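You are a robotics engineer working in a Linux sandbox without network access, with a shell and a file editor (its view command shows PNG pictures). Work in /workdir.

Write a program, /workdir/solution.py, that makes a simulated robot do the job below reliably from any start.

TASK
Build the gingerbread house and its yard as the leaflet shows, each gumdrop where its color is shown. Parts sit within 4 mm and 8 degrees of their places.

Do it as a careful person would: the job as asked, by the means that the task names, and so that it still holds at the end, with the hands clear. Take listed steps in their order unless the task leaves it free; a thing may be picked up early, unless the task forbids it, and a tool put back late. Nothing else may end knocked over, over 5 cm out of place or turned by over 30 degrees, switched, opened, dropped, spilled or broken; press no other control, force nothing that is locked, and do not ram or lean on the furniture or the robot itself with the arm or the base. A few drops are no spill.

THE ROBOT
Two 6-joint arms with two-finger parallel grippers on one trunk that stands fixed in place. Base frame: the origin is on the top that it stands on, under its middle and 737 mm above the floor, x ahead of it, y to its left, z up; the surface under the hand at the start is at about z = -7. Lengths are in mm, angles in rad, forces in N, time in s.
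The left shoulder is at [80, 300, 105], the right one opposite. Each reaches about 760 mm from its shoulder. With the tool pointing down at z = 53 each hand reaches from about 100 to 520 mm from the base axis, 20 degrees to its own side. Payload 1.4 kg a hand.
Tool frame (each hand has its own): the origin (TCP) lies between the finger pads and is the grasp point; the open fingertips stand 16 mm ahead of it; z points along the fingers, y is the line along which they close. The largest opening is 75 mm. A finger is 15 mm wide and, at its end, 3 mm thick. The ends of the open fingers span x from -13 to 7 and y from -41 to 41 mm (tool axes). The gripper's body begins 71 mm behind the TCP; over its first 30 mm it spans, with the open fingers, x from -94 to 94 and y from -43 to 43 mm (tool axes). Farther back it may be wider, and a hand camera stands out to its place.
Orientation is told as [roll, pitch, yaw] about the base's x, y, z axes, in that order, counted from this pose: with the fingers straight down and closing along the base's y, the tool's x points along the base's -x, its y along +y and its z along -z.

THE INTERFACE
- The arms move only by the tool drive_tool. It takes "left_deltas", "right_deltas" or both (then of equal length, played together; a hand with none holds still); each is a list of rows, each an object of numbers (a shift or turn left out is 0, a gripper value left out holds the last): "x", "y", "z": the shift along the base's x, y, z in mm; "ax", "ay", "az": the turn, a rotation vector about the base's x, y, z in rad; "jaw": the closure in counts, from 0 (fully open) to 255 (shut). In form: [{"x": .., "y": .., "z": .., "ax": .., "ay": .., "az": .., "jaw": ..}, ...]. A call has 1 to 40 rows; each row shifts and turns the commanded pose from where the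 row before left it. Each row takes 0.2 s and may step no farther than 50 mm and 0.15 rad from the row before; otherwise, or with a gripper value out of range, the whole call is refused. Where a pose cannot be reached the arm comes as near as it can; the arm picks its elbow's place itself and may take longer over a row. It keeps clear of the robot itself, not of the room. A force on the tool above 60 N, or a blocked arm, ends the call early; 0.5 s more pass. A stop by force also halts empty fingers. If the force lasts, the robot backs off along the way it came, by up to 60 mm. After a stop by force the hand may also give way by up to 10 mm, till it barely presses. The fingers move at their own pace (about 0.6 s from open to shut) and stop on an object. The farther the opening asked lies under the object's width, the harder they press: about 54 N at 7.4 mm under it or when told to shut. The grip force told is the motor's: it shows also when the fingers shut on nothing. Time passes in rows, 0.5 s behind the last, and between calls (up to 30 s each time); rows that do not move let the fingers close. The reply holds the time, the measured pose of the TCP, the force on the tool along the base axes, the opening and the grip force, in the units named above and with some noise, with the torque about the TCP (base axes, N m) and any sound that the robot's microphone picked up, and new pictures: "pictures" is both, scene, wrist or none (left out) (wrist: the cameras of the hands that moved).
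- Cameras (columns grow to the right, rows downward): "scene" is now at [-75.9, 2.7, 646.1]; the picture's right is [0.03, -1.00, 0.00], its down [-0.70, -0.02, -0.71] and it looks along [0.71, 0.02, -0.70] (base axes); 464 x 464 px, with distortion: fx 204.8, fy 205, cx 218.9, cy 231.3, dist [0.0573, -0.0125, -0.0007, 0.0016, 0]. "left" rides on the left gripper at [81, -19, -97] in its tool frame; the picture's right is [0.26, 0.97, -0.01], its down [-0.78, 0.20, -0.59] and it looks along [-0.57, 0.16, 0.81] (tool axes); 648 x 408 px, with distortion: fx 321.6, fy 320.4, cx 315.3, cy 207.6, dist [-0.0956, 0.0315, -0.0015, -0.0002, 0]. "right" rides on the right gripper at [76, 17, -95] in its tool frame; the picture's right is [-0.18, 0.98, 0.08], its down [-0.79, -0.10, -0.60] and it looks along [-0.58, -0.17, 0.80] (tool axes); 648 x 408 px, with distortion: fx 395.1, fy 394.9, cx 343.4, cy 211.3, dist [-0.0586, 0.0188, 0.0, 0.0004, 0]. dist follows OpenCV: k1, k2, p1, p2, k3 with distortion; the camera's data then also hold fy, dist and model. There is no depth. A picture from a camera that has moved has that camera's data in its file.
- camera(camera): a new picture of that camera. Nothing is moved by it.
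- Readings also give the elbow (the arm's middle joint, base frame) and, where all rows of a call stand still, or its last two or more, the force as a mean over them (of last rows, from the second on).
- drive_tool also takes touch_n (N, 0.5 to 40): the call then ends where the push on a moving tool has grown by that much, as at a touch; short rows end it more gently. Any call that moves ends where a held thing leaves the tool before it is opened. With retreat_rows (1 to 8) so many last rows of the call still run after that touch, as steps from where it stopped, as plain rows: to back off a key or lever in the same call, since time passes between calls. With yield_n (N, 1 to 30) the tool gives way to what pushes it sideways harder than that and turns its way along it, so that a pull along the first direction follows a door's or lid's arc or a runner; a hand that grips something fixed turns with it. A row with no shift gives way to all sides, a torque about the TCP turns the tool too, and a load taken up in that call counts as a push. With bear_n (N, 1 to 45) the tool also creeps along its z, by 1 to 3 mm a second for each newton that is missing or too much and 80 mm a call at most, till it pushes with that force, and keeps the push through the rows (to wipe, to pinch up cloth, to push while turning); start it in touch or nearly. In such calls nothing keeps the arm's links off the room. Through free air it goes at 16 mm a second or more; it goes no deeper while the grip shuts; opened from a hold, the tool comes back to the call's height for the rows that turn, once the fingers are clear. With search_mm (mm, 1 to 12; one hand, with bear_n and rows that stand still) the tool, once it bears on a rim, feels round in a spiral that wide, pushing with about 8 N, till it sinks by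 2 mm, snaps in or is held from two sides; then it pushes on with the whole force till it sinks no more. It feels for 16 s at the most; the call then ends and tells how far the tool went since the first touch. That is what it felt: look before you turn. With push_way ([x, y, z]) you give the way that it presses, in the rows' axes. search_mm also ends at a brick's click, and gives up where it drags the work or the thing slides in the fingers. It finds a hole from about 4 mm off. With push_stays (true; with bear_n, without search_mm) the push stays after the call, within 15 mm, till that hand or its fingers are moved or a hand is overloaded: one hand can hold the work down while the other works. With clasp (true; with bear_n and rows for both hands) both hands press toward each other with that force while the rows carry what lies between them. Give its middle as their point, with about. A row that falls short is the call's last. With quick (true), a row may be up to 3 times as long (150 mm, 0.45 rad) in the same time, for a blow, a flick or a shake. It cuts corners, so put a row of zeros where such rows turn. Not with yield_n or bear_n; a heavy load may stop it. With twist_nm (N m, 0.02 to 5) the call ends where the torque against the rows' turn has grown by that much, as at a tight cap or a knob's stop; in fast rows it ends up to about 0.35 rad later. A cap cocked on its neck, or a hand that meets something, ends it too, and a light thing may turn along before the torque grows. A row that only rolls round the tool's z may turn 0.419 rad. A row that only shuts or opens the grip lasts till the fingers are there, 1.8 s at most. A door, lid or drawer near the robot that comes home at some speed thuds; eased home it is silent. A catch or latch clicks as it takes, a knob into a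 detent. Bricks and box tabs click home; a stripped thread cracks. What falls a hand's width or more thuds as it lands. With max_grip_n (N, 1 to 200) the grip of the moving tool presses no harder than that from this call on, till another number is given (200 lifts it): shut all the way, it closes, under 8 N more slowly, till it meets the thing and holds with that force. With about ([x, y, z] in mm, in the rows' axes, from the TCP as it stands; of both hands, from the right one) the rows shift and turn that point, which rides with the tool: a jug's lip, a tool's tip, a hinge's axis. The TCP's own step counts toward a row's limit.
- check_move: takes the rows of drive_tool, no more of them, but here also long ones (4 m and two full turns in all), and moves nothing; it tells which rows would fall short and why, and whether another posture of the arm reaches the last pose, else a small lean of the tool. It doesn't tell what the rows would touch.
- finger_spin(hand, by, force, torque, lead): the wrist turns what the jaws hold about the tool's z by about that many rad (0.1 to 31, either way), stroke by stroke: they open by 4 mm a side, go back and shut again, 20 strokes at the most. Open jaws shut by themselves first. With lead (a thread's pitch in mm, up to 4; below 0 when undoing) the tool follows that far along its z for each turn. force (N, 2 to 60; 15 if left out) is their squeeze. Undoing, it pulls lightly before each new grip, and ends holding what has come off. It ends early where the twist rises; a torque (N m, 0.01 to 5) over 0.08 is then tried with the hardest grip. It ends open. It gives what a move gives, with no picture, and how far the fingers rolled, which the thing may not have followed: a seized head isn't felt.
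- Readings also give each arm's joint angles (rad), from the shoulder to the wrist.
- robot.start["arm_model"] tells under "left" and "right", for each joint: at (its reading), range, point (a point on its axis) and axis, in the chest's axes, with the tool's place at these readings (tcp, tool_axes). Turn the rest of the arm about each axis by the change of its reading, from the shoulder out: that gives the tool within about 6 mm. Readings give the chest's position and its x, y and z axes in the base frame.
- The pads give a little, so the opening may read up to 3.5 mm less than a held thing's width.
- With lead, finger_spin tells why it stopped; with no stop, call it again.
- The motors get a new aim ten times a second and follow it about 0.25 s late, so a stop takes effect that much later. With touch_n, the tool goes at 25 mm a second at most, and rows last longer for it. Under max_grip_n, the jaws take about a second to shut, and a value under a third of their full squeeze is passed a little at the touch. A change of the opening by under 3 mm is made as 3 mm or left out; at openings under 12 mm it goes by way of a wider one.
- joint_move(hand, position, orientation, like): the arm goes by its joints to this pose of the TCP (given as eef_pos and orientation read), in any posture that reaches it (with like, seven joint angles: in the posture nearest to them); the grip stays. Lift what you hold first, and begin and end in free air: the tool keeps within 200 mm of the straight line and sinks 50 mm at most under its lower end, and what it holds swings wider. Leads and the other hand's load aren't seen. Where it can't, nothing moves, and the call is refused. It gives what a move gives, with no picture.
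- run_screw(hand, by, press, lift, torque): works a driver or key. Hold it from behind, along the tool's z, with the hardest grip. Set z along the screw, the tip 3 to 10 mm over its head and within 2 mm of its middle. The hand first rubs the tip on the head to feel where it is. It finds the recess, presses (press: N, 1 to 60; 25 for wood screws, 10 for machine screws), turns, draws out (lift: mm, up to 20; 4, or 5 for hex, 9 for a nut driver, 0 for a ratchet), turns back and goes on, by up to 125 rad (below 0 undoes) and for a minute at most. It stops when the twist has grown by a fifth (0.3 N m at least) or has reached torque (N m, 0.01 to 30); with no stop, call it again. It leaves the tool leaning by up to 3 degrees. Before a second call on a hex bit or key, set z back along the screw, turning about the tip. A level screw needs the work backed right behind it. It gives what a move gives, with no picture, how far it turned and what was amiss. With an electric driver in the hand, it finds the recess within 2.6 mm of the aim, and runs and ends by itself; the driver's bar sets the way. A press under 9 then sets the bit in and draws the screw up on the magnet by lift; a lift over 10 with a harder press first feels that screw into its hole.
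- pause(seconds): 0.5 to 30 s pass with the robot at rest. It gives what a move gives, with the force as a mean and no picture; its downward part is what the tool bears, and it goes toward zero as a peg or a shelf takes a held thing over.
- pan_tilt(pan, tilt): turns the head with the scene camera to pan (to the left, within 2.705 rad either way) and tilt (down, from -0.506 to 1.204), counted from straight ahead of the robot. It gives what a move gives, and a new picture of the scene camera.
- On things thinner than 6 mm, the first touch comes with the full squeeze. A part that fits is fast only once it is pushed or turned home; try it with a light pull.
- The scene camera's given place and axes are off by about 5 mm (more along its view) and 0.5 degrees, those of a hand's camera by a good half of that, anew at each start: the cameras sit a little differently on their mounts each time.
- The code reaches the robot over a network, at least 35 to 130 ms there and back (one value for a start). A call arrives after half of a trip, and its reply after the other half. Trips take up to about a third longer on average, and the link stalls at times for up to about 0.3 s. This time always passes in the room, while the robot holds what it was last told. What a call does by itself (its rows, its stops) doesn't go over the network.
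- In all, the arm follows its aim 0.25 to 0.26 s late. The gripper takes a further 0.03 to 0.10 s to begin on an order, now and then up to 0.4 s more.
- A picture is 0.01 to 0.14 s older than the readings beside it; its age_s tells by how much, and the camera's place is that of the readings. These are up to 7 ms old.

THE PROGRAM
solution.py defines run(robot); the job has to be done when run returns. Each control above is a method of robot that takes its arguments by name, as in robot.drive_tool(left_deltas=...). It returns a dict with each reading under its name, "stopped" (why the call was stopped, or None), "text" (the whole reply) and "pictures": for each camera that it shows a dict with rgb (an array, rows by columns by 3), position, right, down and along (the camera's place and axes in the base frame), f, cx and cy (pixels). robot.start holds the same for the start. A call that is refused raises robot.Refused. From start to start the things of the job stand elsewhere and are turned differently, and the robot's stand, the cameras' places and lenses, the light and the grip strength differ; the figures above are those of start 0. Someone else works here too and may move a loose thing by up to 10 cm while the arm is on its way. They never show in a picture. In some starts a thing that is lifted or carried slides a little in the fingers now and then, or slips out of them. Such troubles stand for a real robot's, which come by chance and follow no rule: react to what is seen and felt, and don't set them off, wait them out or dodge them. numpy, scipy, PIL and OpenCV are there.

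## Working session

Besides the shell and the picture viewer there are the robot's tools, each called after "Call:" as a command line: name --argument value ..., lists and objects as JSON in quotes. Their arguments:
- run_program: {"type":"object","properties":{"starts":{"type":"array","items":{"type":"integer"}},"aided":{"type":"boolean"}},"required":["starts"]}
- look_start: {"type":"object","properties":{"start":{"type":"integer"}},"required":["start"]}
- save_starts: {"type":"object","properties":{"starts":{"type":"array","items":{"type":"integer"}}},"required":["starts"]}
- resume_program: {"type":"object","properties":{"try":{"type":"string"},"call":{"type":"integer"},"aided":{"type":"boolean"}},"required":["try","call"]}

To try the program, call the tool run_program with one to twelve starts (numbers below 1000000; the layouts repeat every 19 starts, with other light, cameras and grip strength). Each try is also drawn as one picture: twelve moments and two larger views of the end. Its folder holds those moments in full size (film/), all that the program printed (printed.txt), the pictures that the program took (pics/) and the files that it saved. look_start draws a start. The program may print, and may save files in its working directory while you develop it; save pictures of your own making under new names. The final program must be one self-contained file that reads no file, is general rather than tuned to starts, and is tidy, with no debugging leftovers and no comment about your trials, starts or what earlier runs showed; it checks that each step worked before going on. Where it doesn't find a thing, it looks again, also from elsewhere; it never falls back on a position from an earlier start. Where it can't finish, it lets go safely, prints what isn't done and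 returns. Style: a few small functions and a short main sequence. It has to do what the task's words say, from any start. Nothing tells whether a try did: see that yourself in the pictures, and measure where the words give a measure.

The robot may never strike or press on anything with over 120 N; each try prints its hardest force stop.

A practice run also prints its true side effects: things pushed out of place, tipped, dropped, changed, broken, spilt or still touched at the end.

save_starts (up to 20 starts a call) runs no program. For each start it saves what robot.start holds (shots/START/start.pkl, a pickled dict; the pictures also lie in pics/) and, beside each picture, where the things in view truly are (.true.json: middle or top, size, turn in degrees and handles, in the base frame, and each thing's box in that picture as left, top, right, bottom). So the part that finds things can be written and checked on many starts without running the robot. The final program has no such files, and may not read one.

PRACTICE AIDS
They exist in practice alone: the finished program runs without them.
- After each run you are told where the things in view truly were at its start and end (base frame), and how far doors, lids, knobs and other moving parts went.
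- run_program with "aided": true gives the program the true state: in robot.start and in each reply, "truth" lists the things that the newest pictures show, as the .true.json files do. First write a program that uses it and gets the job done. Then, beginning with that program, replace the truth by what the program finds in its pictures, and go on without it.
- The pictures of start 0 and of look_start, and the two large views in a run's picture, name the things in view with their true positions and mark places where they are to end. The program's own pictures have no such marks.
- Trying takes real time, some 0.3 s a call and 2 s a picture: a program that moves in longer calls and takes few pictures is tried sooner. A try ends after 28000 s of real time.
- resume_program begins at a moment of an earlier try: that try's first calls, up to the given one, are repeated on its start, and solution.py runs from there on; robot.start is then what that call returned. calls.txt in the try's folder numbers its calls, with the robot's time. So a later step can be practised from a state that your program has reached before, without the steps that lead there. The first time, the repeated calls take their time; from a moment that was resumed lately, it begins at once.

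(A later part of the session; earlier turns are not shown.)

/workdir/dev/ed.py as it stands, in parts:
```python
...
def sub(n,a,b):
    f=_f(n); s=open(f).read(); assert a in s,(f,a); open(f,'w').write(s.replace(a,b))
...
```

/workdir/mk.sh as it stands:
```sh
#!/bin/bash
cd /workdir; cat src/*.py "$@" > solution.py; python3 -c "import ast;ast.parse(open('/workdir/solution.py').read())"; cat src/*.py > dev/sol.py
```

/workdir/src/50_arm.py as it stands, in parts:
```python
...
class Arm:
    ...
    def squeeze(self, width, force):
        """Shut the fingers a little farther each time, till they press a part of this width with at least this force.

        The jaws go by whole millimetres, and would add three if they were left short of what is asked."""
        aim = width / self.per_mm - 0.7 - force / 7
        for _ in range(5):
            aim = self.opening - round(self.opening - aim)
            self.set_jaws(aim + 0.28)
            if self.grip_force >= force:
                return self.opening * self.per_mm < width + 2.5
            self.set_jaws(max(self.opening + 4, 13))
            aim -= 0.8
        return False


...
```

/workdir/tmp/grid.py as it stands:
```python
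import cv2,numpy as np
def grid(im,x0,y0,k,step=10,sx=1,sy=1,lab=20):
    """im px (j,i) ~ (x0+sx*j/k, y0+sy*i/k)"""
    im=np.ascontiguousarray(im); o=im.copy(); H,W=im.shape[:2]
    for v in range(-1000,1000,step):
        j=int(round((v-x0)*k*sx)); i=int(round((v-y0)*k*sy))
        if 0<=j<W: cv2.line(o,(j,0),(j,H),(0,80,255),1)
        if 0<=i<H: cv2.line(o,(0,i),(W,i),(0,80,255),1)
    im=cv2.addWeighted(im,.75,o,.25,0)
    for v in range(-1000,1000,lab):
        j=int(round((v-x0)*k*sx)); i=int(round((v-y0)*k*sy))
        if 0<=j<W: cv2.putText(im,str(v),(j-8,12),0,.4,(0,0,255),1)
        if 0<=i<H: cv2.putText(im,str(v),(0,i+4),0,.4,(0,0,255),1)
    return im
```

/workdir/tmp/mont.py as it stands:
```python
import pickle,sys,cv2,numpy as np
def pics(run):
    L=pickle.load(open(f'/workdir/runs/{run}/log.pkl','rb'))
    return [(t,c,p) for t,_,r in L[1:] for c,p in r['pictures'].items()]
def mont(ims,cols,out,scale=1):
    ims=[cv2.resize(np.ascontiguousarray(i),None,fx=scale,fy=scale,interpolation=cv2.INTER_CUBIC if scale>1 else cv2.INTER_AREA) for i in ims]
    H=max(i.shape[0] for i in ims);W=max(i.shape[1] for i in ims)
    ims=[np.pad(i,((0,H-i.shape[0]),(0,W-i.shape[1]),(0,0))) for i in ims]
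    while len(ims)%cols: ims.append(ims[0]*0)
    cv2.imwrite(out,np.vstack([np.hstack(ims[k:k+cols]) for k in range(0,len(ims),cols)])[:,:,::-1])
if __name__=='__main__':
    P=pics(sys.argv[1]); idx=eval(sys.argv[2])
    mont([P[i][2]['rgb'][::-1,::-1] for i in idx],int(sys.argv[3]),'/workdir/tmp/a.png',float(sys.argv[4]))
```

```bash
cd /workdir && PYTHONPATH=dev python3 - <<'E'
from ed import *
sub('50','if self.grip_force >= force:','if self.grip_force >= min(force, 9):')
sub('50','till they press a part of this width with at least this force.','till they press a part of this width with about this force.')
E
./mk.sh exp/dbg.py; cat dev/ed.py | head -20; cat src/65_survey.py
```

```text
import glob
def _f(n): return n if '/' in n else glob.glob(f'/workdir/src/{n}*')[0]
def sub(n,a,b):
    f=_f(n); s=open(f).read(); assert a in s,(f,a); open(f,'w').write(s.replace(a,b))
def between(n,a,b,new):
    f=_f(n); s=open(f).read(); i=s.index(a); j=s.index(b,i+1) if b else len(s); open(f,'w').write(s[:i]+new+s[j:])
# ---------------------------------------------------------------- getting to know the bench

# The hand's pitch, lean and roll, and the camera's least distance from the cake board.
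CALIBRATION_POSES = ((-0.2, 0, 0, 310), (-0.5, 0, 0.3, 290), (-0.45, -0.45, 1.4, 270), (-0.5, 0.45, -1.4, 270),
                     (-0.3, 0.3, -0.7, 190), (-0.1, 0, 0, 190), (-0.4, -0.2, 0.9, 190), (-0.5, -0.1, -1.7, 190),
                     (-0.5, 0.1, 1.7, 190))
AREA = np.array([(-240, -560, TABLE_Z), (260, 500, 110)])
FLOOR = grid(np.arange(-190, 221, 25), np.arange(-500, 451, 25), [5])


def learn_colours(arm, views):
    """Take the camera's colour cast from the icing, and then the tones of the wood and of the table."""
    def seen(height):
        points = grid(np.arange(-170, 171, 7), np.arange(-480, 481, 7), [height])
        points = points[ground(points) == height]
        return np.vstack([sample(view.log, view.pixels(points[view.shows(points)])) for view in views])

    icing = seen(0)
    arm.cast = np.median(icing - icing.mean(1, keepdims=True), 0)
    arm.backdrop = [np.median(tones_of(seen(height) - arm.cast), 0) for height in (WOOD_Z, TABLE_Z)]


def calibrate_arm(bench, arm):
    """Look at the cake board's beads in many postures, and fit the arm's errors to what is seen."""
    ahead, views = unit(-arm.base[:3, 3] * (X + Y)), []
    for index, (pitch, lean, roll, nearest) in enumerate(CALIBRATION_POSES):
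        turn = turned(Z, np.arctan2(ahead[1], ahead[0])) @ turned(Y, pitch) @ turned(X, lean) @ turned(Z, roll) @ FINGERS_DOWN
        point = -10 * X if nearest > 200 else -45 * X + 40 * np.cross(Z, ahead) * (-1) ** index
        reaches = np.outer(np.arange(nearest, 500, 10), unit(Z - 0.2 * Y))
        joints, margin = arm.reach(pose(point - carry(turn @ arm.mount, reaches)) @ turn)
        usable = (margin > 0.03) & (bench.gaps(arm, joints) > 24)
        if usable.any():
            bench.travel(arm, joints[usable.argmax()])
            views.append(bench.picture(arm))
            fit = locate_camera(views[-1], [], ((60, 3), (16, 2), (5, 1))[len(arm.sightings) > 3:], [6] * 3 + [0.06] * 3)
            if fit.quality > 0.4:
                arm.add_sighting(views[-1], fit.information)
                calibrate(bench.arms)
    bench.park(arm)
    if len(arm.sightings) < 4:
        raise Trouble(f"the {arm.side} camera can't make out the cake board")
    learn_colours(arm, views)


def fresh_slant(point, views):
    """A cost for each way of looking at a point, low for slanting ways from which it hasn't been seen."""
    earlier = [unit(point - view.eye) for view in views if view.shows(point[None])[0]]
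    return 2 * abs(WAYS[:, 2] + 0.8) + sum(np.exp(5 * (WAYS @ way - 1)) for way in earlier)


def hiddenness(thing, others):
    """A cost for each way of looking at a thing, low where much of it shows."""
    skin = thing.shape.skin[:40]
    points = np.tile(carry(thing.pose, skin[:, :3]), (len(WAYS), 1))
    shown = ((-WAYS @ thing.pose[:3, :3] @ skin[:, 3:6].T).clip(0) * skin[:, 6]).ravel()
    for other in others:
        rows = np.flatnonzero(shown)
        shown[rows] *= ~other.hides(points[rows], points[rows] - 200 * WAYS[rows // len(skin)])
    areas = shown.reshape(len(WAYS), -1).sum(1)
    return -np.log(areas / (areas.max() + 1e-6) + 0.05)


def located(bench, view):
    """The view, with its pose corrected by as much of the cake board as it shows."""
    if locate_camera(view, bench.parts, [(5, 1)], [1] * 3 + [0.003] * 3).quality > 0.4:
        view.slack = 0.5
    return view


def look_at(bench, thing, others, views, arm=None):
    """One more picture of a thing, from a side that the views haven't shown."""
    distance = 150 + 1.3 * norm(thing.shape.high - thing.shape.middle)
    dislike = fresh_slant(thing.middle, views) + hiddenness(thing, others + bench.fixtures[1:3])
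    return bench.look(arm or bench.nearest_arm(thing.middle), thing.middle, distance, dislike)


def explore(bench, views, interest):
    """One more picture of that part of the floor which is of interest and has been seen least."""
    seen = sum(view.shows(FLOOR, bench.parts) * ramp(norm(FLOOR - view.eye, axis=1), 520, 380) for view in views)
    point = FLOOR[(np.exp(-(cdist(FLOOR, FLOOR) / 110) ** 2) @ (interest * 0.3 ** seen)).argmax()]
    return bench.look(bench.nearest_arm(point), point, 300, fresh_slant(point, views) - 0.4 * abs(WAYS[:, 0]))


def find_parts(bench, interest, looks):
    """Look round for the parts of the kit that aren't known; what stays doubtful is looked at again when it is needed."""
    views, doubtful = [], []
    for attempt in range(5):
        for thing in doubtful[:3]:
            with suppress(Trouble):
                views.append(look_at(bench, thing, bench.parts, views))
        for _ in range(looks if attempt == 0 else 2):
            with suppress(Trouble):
                views.append(explore(bench, views, interest))
        doubtful = []
        for index, kind in enumerate(KIT):
            for loose in (False, False, True)[:2 + (attempt > 0)]:
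                if sum(part.shape is kind for part in bench.parts) == KIT[:index].count(kind):
                    thing = Search(kind, views[-18:], bench.parts).within(*AREA, loose)
                    if thing.sure:
                        bench.parts.append(thing)
                    doubtful = [each for each in doubtful if each.shape is not kind] + [thing] * (not thing.sure)
        if not doubtful:
            break
    bench.parts += [thing for thing in doubtful if thing.likely]


def refind(part, views, others, reach):
    """The best fit for a part in new views, within a reach of where it was."""
    search = Search(part.shape, views, others)
    corners = carry(part.pose, part.shape.skin[:200, :3])
    box = corners.min(0) - reach, corners.max(0) + reach
    best = max(search.judge(part.pose, RESTING), search.within(*box), key=lambda thing: thing.merit)
    best = search.polish(best, RESTING)
    loose = search.judge(best.pose, LOOSE) if best.sure else search.within(*box, loose=True)
    tilted = loose.pose[2, :3] @ best.pose[2, :3] < np.cos(0.06)
    return loose if tilted and loose.merit > best.merit + 0.03 else best


def inspect(bench, part):
    """Measure a part from close by; False if it isn't there."""
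    others, views = bench.others(part), []
    for count in (2, 1, 1):
        for _ in range(count):
            views.append(located(bench, look_at(bench, part, others, views)))
        found = refind(part, views, others, 30)
        stayed = norm(found.middle - part.middle) < 15
        if found.likely and found.match > 0:
            part.pose = found.pose
        if found.sure and stayed or not found.likely and count == 1:
            break
    return part.pose is found.pose


def look_again(bench, part):
    """Search for a part that has gone from its place, near by at first."""
    bench.parts.remove(part)
    find_parts(bench, 0.01 + np.exp(-(norm((FLOOR - part.middle)[:, :2], axis=1) / 110) ** 2), 3)


def read_leaflet(bench):
    """The colours of the gumdrops' places, as the leaflet's view from above shows them."""
    hues = {RED: 0.35, YELLOW: 1.35, GREEN: 2.2, PURPLE: -0.6}
    spots = carry(LEAFLET, grid([0], np.arange(-190, 0, 0.5), np.arange(10, 70, 0.5)))
    middle, views = spots.mean(0), []
    for _ in range(5):
        views.append(bench.look(bench.nearest_arm(middle), middle, 230, fresh_slant(middle, views) - 2 * WAYS @ LEAFLET[:3, 0]))
        view = views[-1]
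        red, green, blue = np.exp(sample(view.log, view.pixels(spots)) - view.cast).T * view.shows(spots)
        chroma = cv2.blur(np.c_[red - green, green - blue].reshape(380, 120, 2), (5, 5)) @ (1, 1j)
        dots = {colour: np.float32(abs(chroma) * ramp(abs(np.angle(chroma * np.exp(-1j * hue))), 0.75, 0.25))
                for colour, hue in hues.items()}
        places = np.int32((0.59 * (GUMDROPS_AT - GUMDROPS_AT.mean(0))).round())
        scores = {order: np.min([np.roll(cv2.dilate(dots[colour], np.ones((5, 5))), -place, (1, 0))
                                 for colour, place in zip(order, places)], 0).max() for order in itertools.permutations(hues)}
        second, best = sorted(scores, key=scores.get)[-2:]
        if scores[best] > 1.4 * scores[second] + 4:
            return best
    raise Trouble("can't read the gumdrops' colours in the leaflet")


def survey(bench):
    """Calibrate the arms and find the parts."""
    for arm in bench.arms:
        arm.swing_through([arm.joints + (0, -0.35, 0.1, -0.15, 0, 0), arm.parked])
        arm.set_jaws(4)
    with bench.avoiding([Thing(Block(low, high)) for low, high in STOCK]):
        for arm in bench.arms:
            calibrate_arm(bench, arm)
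        find_parts(bench, np.ones(len(FLOOR)), 12)
```

Call:
run_program --starts '[43,22,50,48]' --aided true

```text
start 43: the program ran to its end; ended at 1934 s after 982 calls; force stops 0; side effects: none; picture: runs/030_start43/film.png
truly, at the start (base frame, mm): gingerbread gable middle [410.0, 200.0, 62.0], turned 93.0 degrees; gingerbread wall middle [279.0, 193.0, 41.0], turned 93.0 degrees; gingerbread fence middle [401.0, 345.0, 25.0], turned 95.0 degrees; gingerbread tree middle [293.0, 324.0, 44.0], turned -99.0 degrees; gingerbread roof middle [303.0, -260.0, 27.0], turned -85.0 degrees; gingerbread gable middle [462.0, 199.0, 62.0], turned 96.0 degrees; gingerbread wall middle [345.0, 196.0, 41.0], turned 93.0 degrees; gingerbread fence middle [453.0, 332.0, 25.0], turned 98.0 degrees; gingerbread tree middle [337.0, 327.0, 44.0], turned 93.0 degrees; gingerbread roof middle [380.0, -262.0, 27.0], turned 98.0 degrees; chocolate ridge middle [478.0, -243.0, 23.0], turned 87.0 degrees; wafer chimney middle [511.0, -288.0, 30.0], turned -120.0 degrees; green gumdrop middle [306.0, -462.0, 6.0], turned 11.0 degrees; yellow gumdrop middle [541.0, -103.0, 19.0], turned 178.0 degrees; purple gumdrop middle [501.0, -169.0, 19.0], turned -57.0 degrees; marzipan pumpkin middle [439.0, -344.0, 23.0], turned -20.0 degrees
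truly, at the end (base frame, mm): gingerbread gable middle [434.0, -21.0, 69.0], turned 96.0 degrees; gingerbread wall middle [391.0, 11.0, 48.0], turned -174.0 degrees; gingerbread fence middle [273.0, 39.0, 33.0], turned 96.0 degrees; gingerbread tree middle [400.0, -122.0, 51.0], turned -84.0 degrees; gingerbread roof middle [400.0, -63.0, 98.0], turned -174.0 degrees; gingerbread gable middle [356.0, -29.0, 69.0], turned 96.0 degrees; gingerbread wall middle [398.0, -63.0, 48.0], turned -174.0 degrees; gingerbread fence middle [290.0, -113.0, 33.0], turned 96.0 degrees; gingerbread tree middle [384.0, 72.0, 51.0], turned -81.0 degrees; gingerbread roof middle [391.0, 13.0, 98.0], turned -174.0 degrees; chocolate ridge middle [394.0, -25.0, 115.0], turned 5.0 degrees; wafer chimney middle [395.0, -25.0, 128.0], turned -113.0 degrees; marzipan pumpkin middle [334.0, -109.0, 30.0], turned 23.0 degrees; iced cake board middle [367.0, -28.0, 18.0], turned -84.0 degrees; pastry work board middle [385.0, -26.0, 11.0], turned -87.0 degrees
[900] Trying again: no hand can take the tree to its place.
[905] Trying again: no hand can take the tree to its place.
[910] Trying again: no hand can take the tree to its place.
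[916] Trying again: no hand can take the tree to its place.
[921] Trying again: no hand can take the tree to its place.
[931] Trying again: no hand can take the tree to its place.
[939] Trying again: no hand can take the tree to its place.
[946] Trying again: no hand can take the tree to its place.
[951] Trying again: no hand can take the tree to its place.
[963] Trying again: no hand can take the tree to its place.
[976] Trying again: the tree isn't where it was.
[981] Trying again: no hand can take the tree to its place.
[982] Stopped: the tree doesn't get to its place.
[982] Not in place: tree.

start 22: the program ran to its end; ended at 1700 s after 931 calls; force stops 0; side effects: none; picture: runs/030_start22/film.png
truly, at the start (base frame, mm): gingerbread gable middle [369.0, 129.0, 59.0], turned 74.0 degrees; gingerbread wall middle [257.0, 138.0, 36.0], turned 85.0 degrees; gingerbread fence middle [407.0, 273.0, 20.0], turned 86.0 degrees; gingerbread tree middle [250.0, 285.0, 39.0], turned 99.0 degrees; gingerbread roof middle [219.0, -345.0, 22.0], turned 84.0 degrees; gingerbread gable middle [464.0, 121.0, 59.0], turned 85.0 degrees; gingerbread wall middle [326.0, 132.0, 36.0], turned 85.0 degrees; gingerbread fence middle [451.0, 272.0, 20.0], turned 97.0 degrees; gingerbread tree middle [314.0, 253.0, 39.0], turned 97.0 degrees; gingerbread roof middle [297.0, -351.0, 22.0], turned 86.0 degrees; chocolate ridge middle [383.0, -327.0, 17.0], turned 74.0 degrees; wafer chimney middle [161.0, -491.0, 25.0], turned 3.0 degrees; red gumdrop middle [158.0, -461.0, 13.0], turned -49.0 degrees; purple gumdrop middle [420.0, -482.0, 13.0], turned -32.0 degrees; pastry work board middle [336.0, -107.0, 4.0], turned -95.0 degrees; iced cake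 board middle [301.0, -104.0, 12.0], turned -95.0 degrees
truly, at the end (base frame, mm): gingerbread gable middle [373.0, -110.0, 67.0], turned 85.0 degrees; gingerbread wall middle [335.0, -67.0, 44.0], turned -5.0 degrees; gingerbread fence middle [218.0, -15.0, 27.0], turned 85.0 degrees; gingerbread tree middle [323.0, -210.0, 47.0], turned 85.0 degrees; gingerbread roof middle [326.0, -147.0, 97.0], turned 175.0 degrees; gingerbread gable middle [290.0, -103.0, 67.0], turned 85.0 degrees; gingerbread wall middle [328.0, -146.0, 44.0], turned -5.0 degrees; gingerbread fence middle [204.0, -178.0, 27.0], turned -95.0 degrees; gingerbread tree middle [340.0, -4.0, 47.0], turned 85.0 degrees; gingerbread roof middle [335.0, -66.0, 97.0], turned 175.0 degrees; chocolate ridge middle [330.0, -107.0, 115.0], turned -4.0 degrees; wafer chimney middle [331.0, -107.0, 129.0], turned 36.0 degrees; red gumdrop middle [254.0, -81.0, 21.0], turned 61.0 degrees; green gumdrop middle [250.0, -120.0, 21.0], turned -51.0 degrees; yellow gumdrop middle [216.0, -78.0, 21.0], turned -92.0 degrees; purple gumdrop middle [213.0, -117.0, 21.0], turned 131.0 degrees
[398] Trying again: the right hand doesn't get to its place.
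[931] The house and its yard are built.

start 50: the program ran to its end; ended at 1066 s after 486 calls; force stops 0; side effects: none; picture: runs/030_start50/film.png
truly, at the start (base frame, mm): gingerbread gable middle [351.0, 242.0, 63.0], turned 86.0 degrees; gingerbread wall middle [218.0, 250.0, 41.0], turned 86.0 degrees; gingerbread fence middle [337.0, 382.0, 25.0], turned 73.0 degrees; gingerbread roof middle [184.0, -206.0, 27.0], turned 68.0 degrees; gingerbread gable middle [406.0, 249.0, 63.0], turned 86.0 degrees; gingerbread wall middle [309.0, 242.0, 41.0], turned 87.0 degrees; gingerbread fence middle [446.0, 371.0, 25.0], turned 95.0 degrees; gingerbread tree middle [293.0, 379.0, 44.0], turned 86.0 degrees; gingerbread roof middle [279.0, -220.0, 27.0], turned 85.0 degrees; chocolate ridge middle [367.0, -229.0, 23.0], turned -95.0 degrees; wafer chimney middle [400.0, -290.0, 30.0], turned 92.0 degrees; red gumdrop middle [286.0, -373.0, 19.0], turned -72.0 degrees; green gumdrop middle [448.0, -311.0, 7.0], turned -26.0 degrees; purple gumdrop middle [404.0, -152.0, 19.0], turned 6.0 degrees; pastry work board middle [298.0, 16.0, 10.0], turned -94.0 degrees; iced cake board middle [265.0, 18.0, 17.0], turned -94.0 degrees
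truly, at the end (base frame, mm): gingerbread gable middle [334.0, 14.0, 70.0], turned 86.0 degrees; gingerbread wall middle [297.0, 54.0, 49.0], turned 176.0 degrees; gingerbread fence middle [337.0, 382.0, 25.0], turned 73.0 degrees; gingerbread tree middle [201.0, 391.0, 44.0], turned -85.0 degrees; gingerbread roof middle [291.0, -22.0, 99.0], turned 176.0 degrees; gingerbread gable middle [254.0, 19.0, 70.0], turned 86.0 degrees; gingerbread wall middle [291.0, -22.0, 49.0], turned 176.0 degrees; gingerbread fence middle [446.0, 371.0, 25.0], turned 95.0 degrees; gingerbread tree middle [293.0, 379.0, 44.0], turned 86.0 degrees; gingerbread roof middle [297.0, 55.0, 99.0], turned 176.0 degrees; chocolate ridge middle [295.0, 17.0, 117.0], turned 176.0 degrees; wafer chimney middle [400.0, -290.0, 30.0], turned 92.0 degrees; red gumdrop middle [286.0, -373.0, 19.0], turned -72.0 degrees; yellow gumdrop middle [251.0, -393.0, 19.0], turned -96.0 degrees; purple gumdrop middle [404.0, -152.0, 19.0], turned 6.0 degrees; iced cake board middle [265.0, 18.0, 17.0], turned -94.0 degrees
[383] Trying again: no hand can take the chimney to its place.
[392] Trying again: no hand can take the chimney to its place.
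[401] Trying again: no hand can take the chimney to its place.
[411] Trying again: no hand can take the chimney to its place.
[422] Trying again: no hand can take the chimney to its place.
[431] Trying again: no hand can take the chimney to its place.
[440] Trying again: no hand can take the chimney to its place.
[449] Trying again: no hand can take the chimney to its place.
[458] Trying again: no hand can take the chimney to its place.
[467] Trying again: no hand can take the chimney to its place.
[476] Trying again: no hand can take the chimney to its place.
[485] Trying again: no hand can take the chimney to its place.
[486] Stopped: the chimney doesn't get to its place.
[486] Not in place: chimney, fence, fence, tree, tree, pumpkin, red gumdrop, green gumdrop, yellow gumdrop, purple gumdrop.

start 48: the program ran to its end; ended at 2132 s after 1033 calls; force stops 0; side effects: none; picture: runs/030_start48/film.png
truly, at the start (base frame, mm): gingerbread gable middle [333.0, 244.0, 61.0], turned 90.0 degrees; gingerbread wall middle [217.0, 252.0, 39.0], turned 92.0 degrees; gingerbread fence middle [335.0, 387.0, 22.0], turned 90.0 degrees; gingerbread roof middle [234.0, -200.0, 24.0], turned 96.0 degrees; gingerbread gable middle [423.0, 258.0, 61.0], turned 92.0 degrees; gingerbread wall middle [286.0, 254.0, 39.0], turned 92.0 degrees; gingerbread fence middle [402.0, 397.0, 22.0], turned 105.0 degrees; gingerbread tree middle [301.0, 377.0, 42.0], turned 95.0 degrees; gingerbread roof middle [329.0, -212.0, 24.0], turned 99.0 degrees; chocolate ridge middle [415.0, -205.0, 19.0], turned -95.0 degrees; wafer chimney middle [342.0, -396.0, 27.0], turned -5.0 degrees; red gumdrop middle [233.0, -366.0, 16.0], turned -127.0 degrees; yellow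 gumdrop middle [145.0, -199.0, 2.0], turned -83.0 degrees; purple gumdrop middle [460.0, -324.0, 16.0], turned -60.0 degrees; marzipan pumpkin middle [444.0, -356.0, 19.0], turned 158.0 degrees; pastry work board middle [322.0, 19.0, 7.0], turned -88.0 degrees
truly, at the end (base frame, mm): gingerbread gable middle [358.0, 20.0, 69.0], turned 92.0 degrees; gingerbread wall middle [316.0, 58.0, 47.0], turned -178.0 degrees; gingerbread fence middle [195.0, 96.0, 30.0], turned -89.0 degrees; gingerbread tree middle [319.0, -85.0, 50.0], turned -88.0 degrees; gingerbread roof middle [319.0, -21.0, 99.0], turned 2.0 degrees; gingerbread gable middle [275.0, 18.0, 69.0], turned 92.0 degrees; gingerbread wall middle [318.0, -21.0, 47.0], turned -178.0 degrees; gingerbread fence middle [198.0, -66.0, 30.0], turned -89.0 degrees; gingerbread tree middle [314.0, 120.0, 50.0], turned -89.0 degrees; gingerbread roof middle [317.0, 59.0, 99.0], turned -178.0 degrees; chocolate ridge middle [316.0, 18.0, 117.0], turned -179.0 degrees; wafer chimney middle [317.0, 18.0, 131.0], turned 54.0 degrees; red gumdrop middle [237.0, 37.0, 23.0], turned -67.0 degrees; green gumdrop middle [239.0, -4.0, 23.0], turned 59.0 degrees; yellow gumdrop middle [200.0, 35.0, 23.0], turned -77.0 degrees; purple gumdrop middle [202.0, -5.0, 23.0], turned 55.0 degrees
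[711] Trying again: the green gumdrop isn't where it was.
[799] Trying again: the left arm has no free way.
[842] Trying again: the left arm has no free way.
[849] Trying again: the left arm has no free way.
[855] Trying again: the left arm has no free way.
[861] Trying again: the left arm has no free way.
[867] Trying again: the left arm has no free way.
[1033] The house and its yard are built.
```

```bash
cd /workdir; sed -n '/\[8[0-9][0-9]\]/,$p' runs/030_start43/log.txt | cut -c1-200 | head -70; echo; grep -n "INSPECT\|PLAN\|Trying" runs/030_start50/log.txt | tail -22| cut -c1-200 | head -12
```

```text
[806]    grip True w15.1 14.8/1.4 14.2/3.1
[813]    held 2 (-1.1 1.1 -3.4 | -0.0 0.0 -0.0) q0.26 m0.58
[818]    held 2 (-1.3 -0.8 0.3 | -0.2 0.2 0.1) q0.41 m0.71
[821]    held 2 (0.1 -1.4 -0.1 | -1.5 -1.2 0.0) q0.52 m0.75
[825]    lower 0.8,0.2,4.8/0 0.0,0.1,0.4/0 0.4,-0.1,-1.2/-0
[829]    judge 2 (-0.7 0.5 0.5 | -0.1 0.3 -0.0) q0.56 m0.66
[829]   SITS purple gumdrop True [-0.3  0.5 -0.7] tilt 0.2 yaw -89.9
[839]    judge 4 (-1.0 2.0 -0.2 | 0.0 0.8 0.9) q0.53 m0.30
[839]   SITS gable True [ 0.3  1.6 -0.4] tilt 0.6 yaw 0.6
[839]    judge 4 (0.4 0.3 -0.4 | -0.1 0.1 0.8) q0.53 m0.24
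[839]   SITS gable True [ 0.7  0.1 -0.4] tilt 1.2 yaw 0.6
[839]    judge 4 (-0.1 0.5 1.1 | -0.3 -0.2 0.2) q0.61 m0.29
[839]   SITS wall True [1.2 0.8 0.6] tilt 0.7 yaw 0.6
[839]    judge 4 (-1.0 -0.4 0.7 | -0.7 0.1 0.4) q0.45 m0.13
[839]   SITS wall True [ 0.2 -0.5  0.3] tilt 0.1 yaw -0.1
[839]    judge 4 (-0.1 0.4 0.1 | -0.2 0.0 0.8) q0.56 m0.16
[839]   SITS roof True [-0.3  0.4 -0.4] tilt 0.8 yaw 0.6
[839]    judge 4 (-0.2 1.6 -0.1 | -0.7 0.0 0.6) q0.61 m0.16
[839]   SITS roof True [ 0.6  0.9 -0.3] tilt 0.6 yaw 0.6
[839]    judge 4 (0.3 0.8 -0.4 | 0.1 -0.5 0.9) q0.57 m-0.00
[839]   SITS ridge True [ 0.1  1.1 -0.1] tilt 0.4 yaw 0.7
[839]    judge 4 (-0.7 0.5 0.3 | -0.7 -0.7 -0.0) q0.39 m0.32
[839]   SITS chimney True [-0.8  1.1 -0.7] tilt 1.9 yaw -45.1
[839]    judge 4 (-1.1 -0.6 -0.4 | -0.1 -0.3 -0.7) q0.52 m0.47
[839]   SITS fence True [-0.5 -0.3 -1.4] tilt 2.3 yaw -0.3
[839]    judge 4 (0.7 -0.8 -1.0 | -0.8 -0.9 0.8) q0.60 m0.48
[839]   SITS fence True [ 0.3 -0.7  0.1] tilt 0.6 yaw 0.5
[839]    judge 4 (-0.3 -0.4 0.2 | 0.2 1.4 -0.0) q0.21 m-0.41
[844] INSPECT tree [36.9 98.6 32.2] moved 7.9 tilt 10 q0.39 m0.55
[844]   SITS tree False [ 8.  -1.6 -2.3] tilt 9.6 yaw -10.3
[844]    judge 4 (1.2 0.3 1.2 | 1.5 0.4 -0.0) q0.26 m-0.09
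[849] INSPECT tree [ 40.8 -96.9  33.4] moved 11.1 tilt 10 q0.56 m0.58
[849]   SITS tree False [12.   3.3 -1.1] tilt 10.4 yaw -0.8
[849]    judge 4 (0.2 -0.4 0.1 | 0.2 0.5 -0.0) q0.48 m0.44
[849]   SITS pumpkin True [ 0.7  0.4 -0.3] tilt 0.9 yaw 30.1
[849]    judge 4 (0.7 0.2 -2.4 | -0.1 0.2 0.0) q0.51 m0.49
[849]   SITS red gumdrop True [ 0.7  0.2 -0.7] tilt 0.2 yaw 44.8
[849]    judge 4 (-0.3 -0.2 -0.0 | -0.0 -0.1 0.0) q0.43 m0.61
[849]   SITS green gumdrop True [-0.1 -0.   2.8] tilt 0.2 yaw -14.8
[849]    judge 4 (0.2 -0.5 -0.4 | 0.0 -0.1 -0.0) q0.45 m0.05
[849]   SITS yellow gumdrop True [-0.1  0.2 -1.5] tilt 0.2 yaw -29.9
[849]    judge 4 (0.3 -0.5 0.4 | 0.1 -0.1 0.0) q0.54 m0.61
[849]   SITS purple gumdrop True [-0.   0.  -0.3] tilt 0.1 yaw -89.9
[854] INSPECT tree [34.6 99.7 33.6] moved 2.8 tilt 13 q0.53 m0.42
[854]   SITS tree False [ 5.8 -0.5 -0.9] tilt 12.6 yaw -3.6
[854]   PLAN left cost 0.4 to [ 28.8 100.2   0. ] hold [-0.   4.5 45.7] tilts 25 20
[858]    judge 1 (1.9 -0.1 -0.0 | 0.0 -0.0 0.4) q0.46 m0.44
[865]    grip True w5.8 5.3/8.8 4.8/15.6
[872]    held 2 (0.6 -0.1 1.6 | 0.6 -0.0 -0.0) q0.45 m0.58
[878]    held 2 (0.5 -0.5 -0.4 | -0.2 -0.0 -0.0) q0.55 m0.58
[882]    lower 1.6,-0.3,6.0/0 1.8,-0.4,3.2/-0 1.4,-0.5,0.7/1
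[886]    judge 2 (2.8 0.6 -1.2 | 0.3 -1.1 1.9) q0.50 m0.61
[886]   SITS tree False [ 3.4 -0.1 -0.6] tilt 1.3 yaw 2.0
[891] INSPECT tree [ 29.8 100.8  32.6] moved 2.8 tilt 1 q0.49 m0.49
[891]   SITS tree True [ 1.   0.6 -1.9] tilt 1.3 yaw -0.4
[896] INSPECT tree [ 57.  -46.1  46.5] moved 54.9 tilt 0 q0.35 m0.16
[898] INSPECT tree [ 64.7 -45.6  30.7] moved 17.6 tilt 0 q0.34 m0.29
[900] INSPECT tree [ 65.2 -44.9  31. ] moved 0.9 tilt 0 q0.33 m0.31
[900] Trying again: no hand can take the tree to its place.
[905] INSPECT tree [ 65.4 -45.2  30.9] moved 0.4 tilt 0 q0.47 m0.29
[905] Trying again: no hand can take the tree to its place.
[910] INSPECT tree [ 66.1 -44.6  36.9] moved 6.1 tilt 0 q0.43 m0.27
[910] Trying again: no hand can take the tree to its place.
[916] INSPECT tree [ 63.5 -45.5  37.4] moved 2.8 tilt 0 q0.39 m0.30
[916] Trying again: no hand can take the tree to its place.
[921] INSPECT tree [ 60.5 -50.1  34.5] moved 6.3 tilt 0 q0.47 m0.28
[921] Trying again: no hand can take the tree to its place.
[926] INSPECT tree [ 91.5 -38.8  27.4] moved 33.7 tilt 0 q0.57 m0.51
[928] INSPECT tree [ 98.  -37.6  55.2] moved 28.6 tilt 0 q0.35 m0.55
[931] INSPECT tree [ 97.7 -31.4  43.1] moved 13.6 tilt 0 q0.37 m0.51

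93:[440] INSPECT chimney [ 37.6 392.2  -4.1] moved 0.2 tilt 88 q0.27 m0.54
94:[440] Trying again: no hand can take the chimney to its place.
95:[445] INSPECT chimney [ 30.  392.9  -8.7] moved 8.9 tilt 88 q0.25 m0.46
96:[447] INSPECT chimney [ 29.9 393.5  -9.1] moved 0.7 tilt 88 q0.23 m0.48
97:[449] INSPECT chimney [ 29.7 393.2  -9. ] moved 0.3 tilt 88 q0.25 m0.53
98:[449] Trying again: no hand can take the chimney to its place.
99:[454] INSPECT chimney [ 30.3 393.7  -9. ] moved 0.7 tilt 88 q0.22 m0.56
100:[456] INSPECT chimney [ 30.4 393.8  -9.5] moved 0.5 tilt 88 q0.23 m0.58
101:[458] INSPECT chimney [ 30.9 393.8  -9.9] moved 0.7 tilt 88 q0.25 m0.53
102:[458] Trying again: no hand can take the chimney to its place.
103:[463] INSPECT chimney [ 31.5 393.   -9.8] moved 1.0 tilt 88 q0.24 m0.48
104:[465] INSPECT chimney [ 29.3 381.6   2.2] moved 16.7 tilt 88 q0.29 m0.52
```

View /workdir/runs/030_start43/film.png

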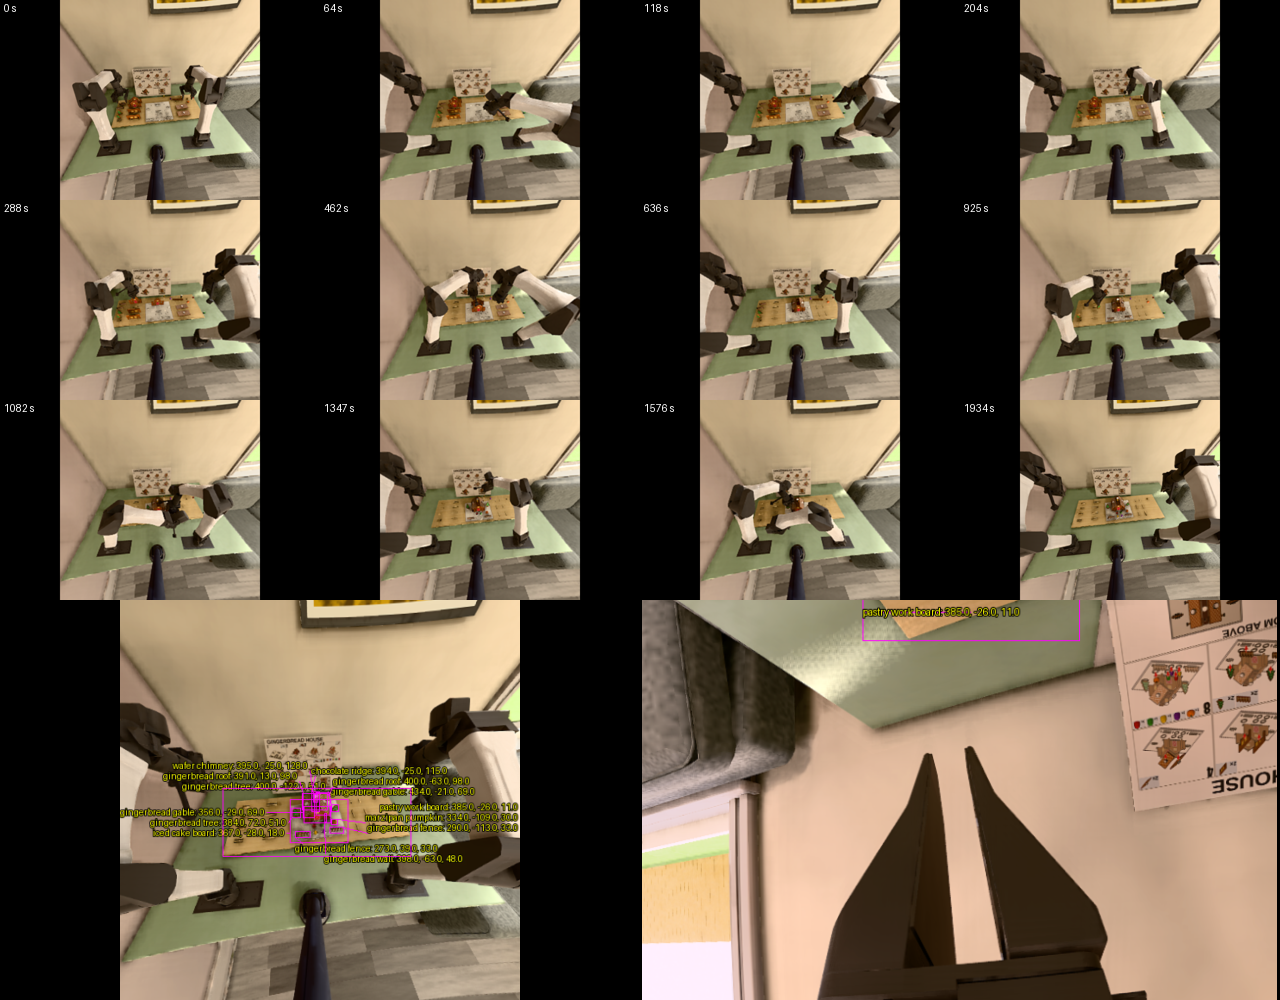

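```bash
cd /workdir && cat dev/off.py; cat tmp/t26.py; cat tmp/tr.py
```

```text
import sys,pickle,time
sys.path[:0]=['/workdir/dev','/workdir/tmp']
import sol
from sol import *
from mont import mont
np.set_printoptions(precision=2,suppress=True,linewidth=200)
def offarms(start):
    st=pickle.load(open(f'/workdir/shots/{start}/start.pkl','rb')) if isinstance(start,int) else start
    r=SimpleNamespace(start=st); cp=find_cake(View(st['pictures']['scene']))
    return [Arm(r,s,cp) for s in ('left','right')]
def load(run):
    D=pickle.load(open(f'/workdir/runs/{run}/shots.pkl','rb')); S,st,cal=D[:3]
    B=Bench(SimpleNamespace(start=st))
    for a,(sh,own,sg) in zip(B.arms,cal):
        a.adopt(sh,own); a.sightings=sg; a.reply=dict(a.reply)
    if len(D)>3:
        B.parts=parts_of(D[4])
    B.D=D
    def V(i):
        s=S[i]; a=B.arms[s['side']=='right']; o=B.other(a)
        a.robot.camera=lambda camera:{'pictures':{camera:s['picture']}}
        a.reply[a.side+'_opening']=s['opening']; o.reply[o.side+'_opening']=s['oopen']; o.joints=s['ojoints']; o.play=a.play=0
        a.note=lambda r:None; a.joints=s['joints']
        return B.picture(a)
    for a in B.arms: learn_colours(a,[V(i) for i in tagged(S,'cake',a.side)])
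    return B,S,V
def tagged(S,tag,side=None): return [i for i,s in enumerate(S) if s['tag']==tag and side in (None,s['side'])]
from grid import grid as G
def rect(v,F,x0,x1,y0,y1,k,z=0,step=5,lab=10,gam=.7):
    """plane x-y of frame F, y up"""
    xs=np.arange(x0,x1,1/k); ys=np.arange(y1,y0,-1/k)
    P=np.stack(np.broadcast_arrays(xs[None,:],ys[:,None],float(z)),-1)
    px=v.pixels(P.reshape(-1,3),F).reshape(P.shape[:2]+(2,))
    im=cv2.remap(v.rgb,np.float32(px),None,cv2.INTER_CUBIC)
    im=np.uint8(255*(im/255)**gam)
    return G(im,x0,y1,k,step,1,-1,lab) if step else im
UP=np.eye(4)[:,[1,2,0,3]]
NAMES={'gable':GABLE,'wall':WALL,'fence':FENCE,'tree':TREE,'roof':ROOF,'ridge':RIDGE,'chimney':CHIMNEY,'pumpkin':PUMPKIN,'red':GUMDROPS[RED],'yellow':GUMDROPS[YELLOW],'green':GUMDROPS[GREEN],'purple':GUMDROPS[PURPLE]}
def nameof(t): return next(k for k,v in NAMES.items() if v is t.shape)
def truths(S):
    T={}
    for s in S:
        for t in s['truth'] or []: T[(t['name'],tuple(t['centre']))]=t
    return list(T.values())
def draw(v,things,k=1,occl=True,col=(0,255,255)):
    im=cv2.resize(np.uint8(255*(v.rgb/255)**.7),None,fx=k,fy=k,interpolation=cv2.INTER_CUBIC)
    for t in things:
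        p=carry(t.pose,t.shape.contour(carry(inv(t.pose),v.eye)[0])[0])
        p=p[v.shows(p,things if occl else [t])]
        px=np.int32((v.pixels(p)+.5)*k); im[px[:,1],px[:,0]]=col
    return im
def base2world(B):
    a=B.arms[0]; C=inv(pose(a.shared[:3],a.shared[3:6])@a.given_base)
    bs=[inv(x.base@inv(x.shoulder)) for x in B.arms]
    return pose(np.mean([b[:3,3] for b in bs],0),Z*np.mean([np.arctan2(b[1,0],b[0,0]) for b in bs]))
def truething(t,B,dz=0):
    C=base2world(B); k=B.arms[0].per_mm
    name=next(n for n in NAMES if n in t['name'].split()); sh=NAMES[name]
    c=carry(inv(C),[t['centre']])[0]*k+dz*Z; yaw=np.radians(t['yaw'])-twist(C)[5]-(np.pi/2 if name in('gable','wall','fence','tree') else 0)
    return Thing(sh,pose(c,yaw*Z)@turned(X,np.radians(t['tilt']))@pose(-sh.middle))
def truethings(B,S):
    T=[t for t in truths(S) if any(n in t['name'].split() for n in NAMES)]
    dz=WOOD_Z-np.median([truething(t,B).pose[2,3] for t in T if t['size'][1]<7])
    return [truething(t,B,dz) for t in T]
PAL={GINGER:(150,80,20),WHITE:(255,255,255),RED:(255,0,0),YELLOW:(255,255,0),GREEN:(0,255,0),PURPLE:(200,0,255),ORANGE:(255,140,0),CHOCOLATE:(0,80,255),WAFER:(255,150,200)}
def classes(v):
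    ks=[RED,GREEN,PURPLE,YELLOW,ORANGE,WAFER,WHITE,CHOCOLATE,GINGER]; M=np.stack([v.colours[k] for k in ks]); 
    return np.uint8(np.array([PAL[k] for k in ks])[M.argmax(0)]*(M.max(0)*v.free)[...,None])

def tilt(t): return np.degrees(np.arccos(np.clip(t.pose[2,2],-1,1)))
def report(found,T):
    near=lambda t:min([x for x in T if x.shape is t.shape],key=lambda x:norm(x.middle-t.middle),default=t)
    A=np.array([t.middle for t in found]); D=np.array([near(t).middle-t.middle for t in found]); k=norm(D,axis=1)<25
    M=np.c_[np.ones(len(A)),A[:,1]]; D=D-M@np.linalg.lstsq(M[k],D[k],rcond=None)[0]; out=[]
    for t,d in zip(found,norm(D,axis=1)):
        tt=near(t); bad=d>4.5 or abs(tilt(t)-tilt(tt))>10
        out.append(f"{'**' if bad else ''}{nameof(t)} d{d:.0f} q{t.fit.quality:.2f} m{t.match:.2f}"+(f" t{tilt(t):.0f}/{tilt(tt):.0f}" if tilt(t)>3 or tilt(tt)>3 else ''))
    return out
def crops(vs,p,n=4,r=45,k=2,things=()):
    out=[]
    for v in sorted([v for v in vs if v.shows(np.array([p],float))[0]],key=lambda v:norm(v.eye-p))[:n]:
        c=v.pixels(np.array([p],float))[0]
        out+=[cv2.getRectSubPix(draw(v,things,k),(2*r*k,2*r*k),tuple(map(float,c*k))),cv2.resize(cv2.getRectSubPix(classes(v),(2*r,2*r),tuple(map(float,c))),None,fx=k,fy=k)]
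    return out+[np.zeros((2*r*k,2*r*k,3),np.uint8)]*(2*n-len(out))

def parts_of(L): return [Thing(next(k for k in KIT if k.name==n),p) for n,p in L]
def allviews(B,S,V,tags=('survey','inspect')):
    vs=[]
    for i,s in enumerate(S):
        if s['tag'].startswith(tags): vs.append(V(i)); vs[-1].tag=s['tag']; vs[-1].index=i
    return vs
RUNS=[f'015_start{i}' for i in (39,40,42,43)]+[f'016_start{i}' for i in (45,48,49,50,51,52,53,54,56)]
OLD=[f'013_start{i}' for i in (0,22,6,9,36,8)]
def show(run,calls,k=1,r=110,cols=4,name='tmp/a.png'):
    B,S,V=load(run); out=[]
    for i,s in enumerate(S):
        if s['call'] in calls:
            v=V(i); v.pose=s['pose']; T=parts_of([s['found']] if 'found' in s else s['parts'])
            if r and 'found' in s:
                c=v.pixels(T[0].middle[None])[0]; out.append(cv2.getRectSubPix(draw(v,T,k),(3*r*k,2*r*k),tuple(map(float,c*k))))
            else: out.append(cv2.resize(draw(v,T,1),(3*r*k,2*r*k),interpolation=cv2.INTER_AREA) if r else draw(v,T,k))
            cv2.putText(out[-1],str(s['call']),(2,12),0,.45,(255,0,0))
    out+=[out[0]*0]*(-len(out)%min(cols,len(out)))
    cv2.imwrite(name,np.vstack([np.hstack(out[i:i+cols]) for i in range(0,len(out),cols)])[...,::-1])
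def trueframe(S):
    """base -> kit frame, from the true places of the placed gables"""
    G=[[t for t in s['truth'] if 'gable' in t['name']] for s in S if s['truth'] and s['tag'].split()[-1] in('roof','ridge','chimney','fence','tree')]
    c=np.mean([np.mean([t['centre'] for t in g],0) for g in G if len(g)==2],0)
    cake=[t for s in S for t in s['truth'] or [] if 'cake' in t['name']][0]
    W=np.mean([np.diff(sorted([t['centre'] for t in g]),axis=0)[0] for g in G if len(g)==2],0)
    yaw=(np.radians((cake['yaw']+45)%90-45)+np.arctan2(W[1],W[0]))/2; k=sum(sorted(cake['size'])[1:])/(259.9+221.3)
    return lambda p:carry(turned(Z,-yaw),(np.array(p)-c)/k)[0]+(HOUSE_X,0,53.35)
import sys; sys.path[:0]=['dev','tmp']
from off import *
show(sys.argv[1],eval(sys.argv[2]),*map(int,sys.argv[3:]))
import sys,pickle,numpy as np
np.set_printoptions(precision=1,suppress=True,linewidth=200)
D=pickle.load(open(f'/workdir/runs/{sys.argv[1]}/shots.pkl','rb')); side=sys.argv[2]; a,b=map(int,sys.argv[3:5]); name=sys.argv[5] if len(sys.argv)>5 else None
T={s['call']:s for s in D[0]}
for n in range(a,b+1):
    c,tag,kw,r=D[5][n-1]
    if c=='camera': print(n,c,kw,[(t['centre'],t['tilt']) for t in T[n]['truth'] or [] if name and name in t['name']])
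    elif c=='drive_tool': print(n,'%.1f'%r['time'],np.array(r[side+'_eef_pos']),np.array(r[side+'_wrist_force']),r[side+'_opening'],r[side+'_grip_force'],(r['stopped'] or '')[:60])
```

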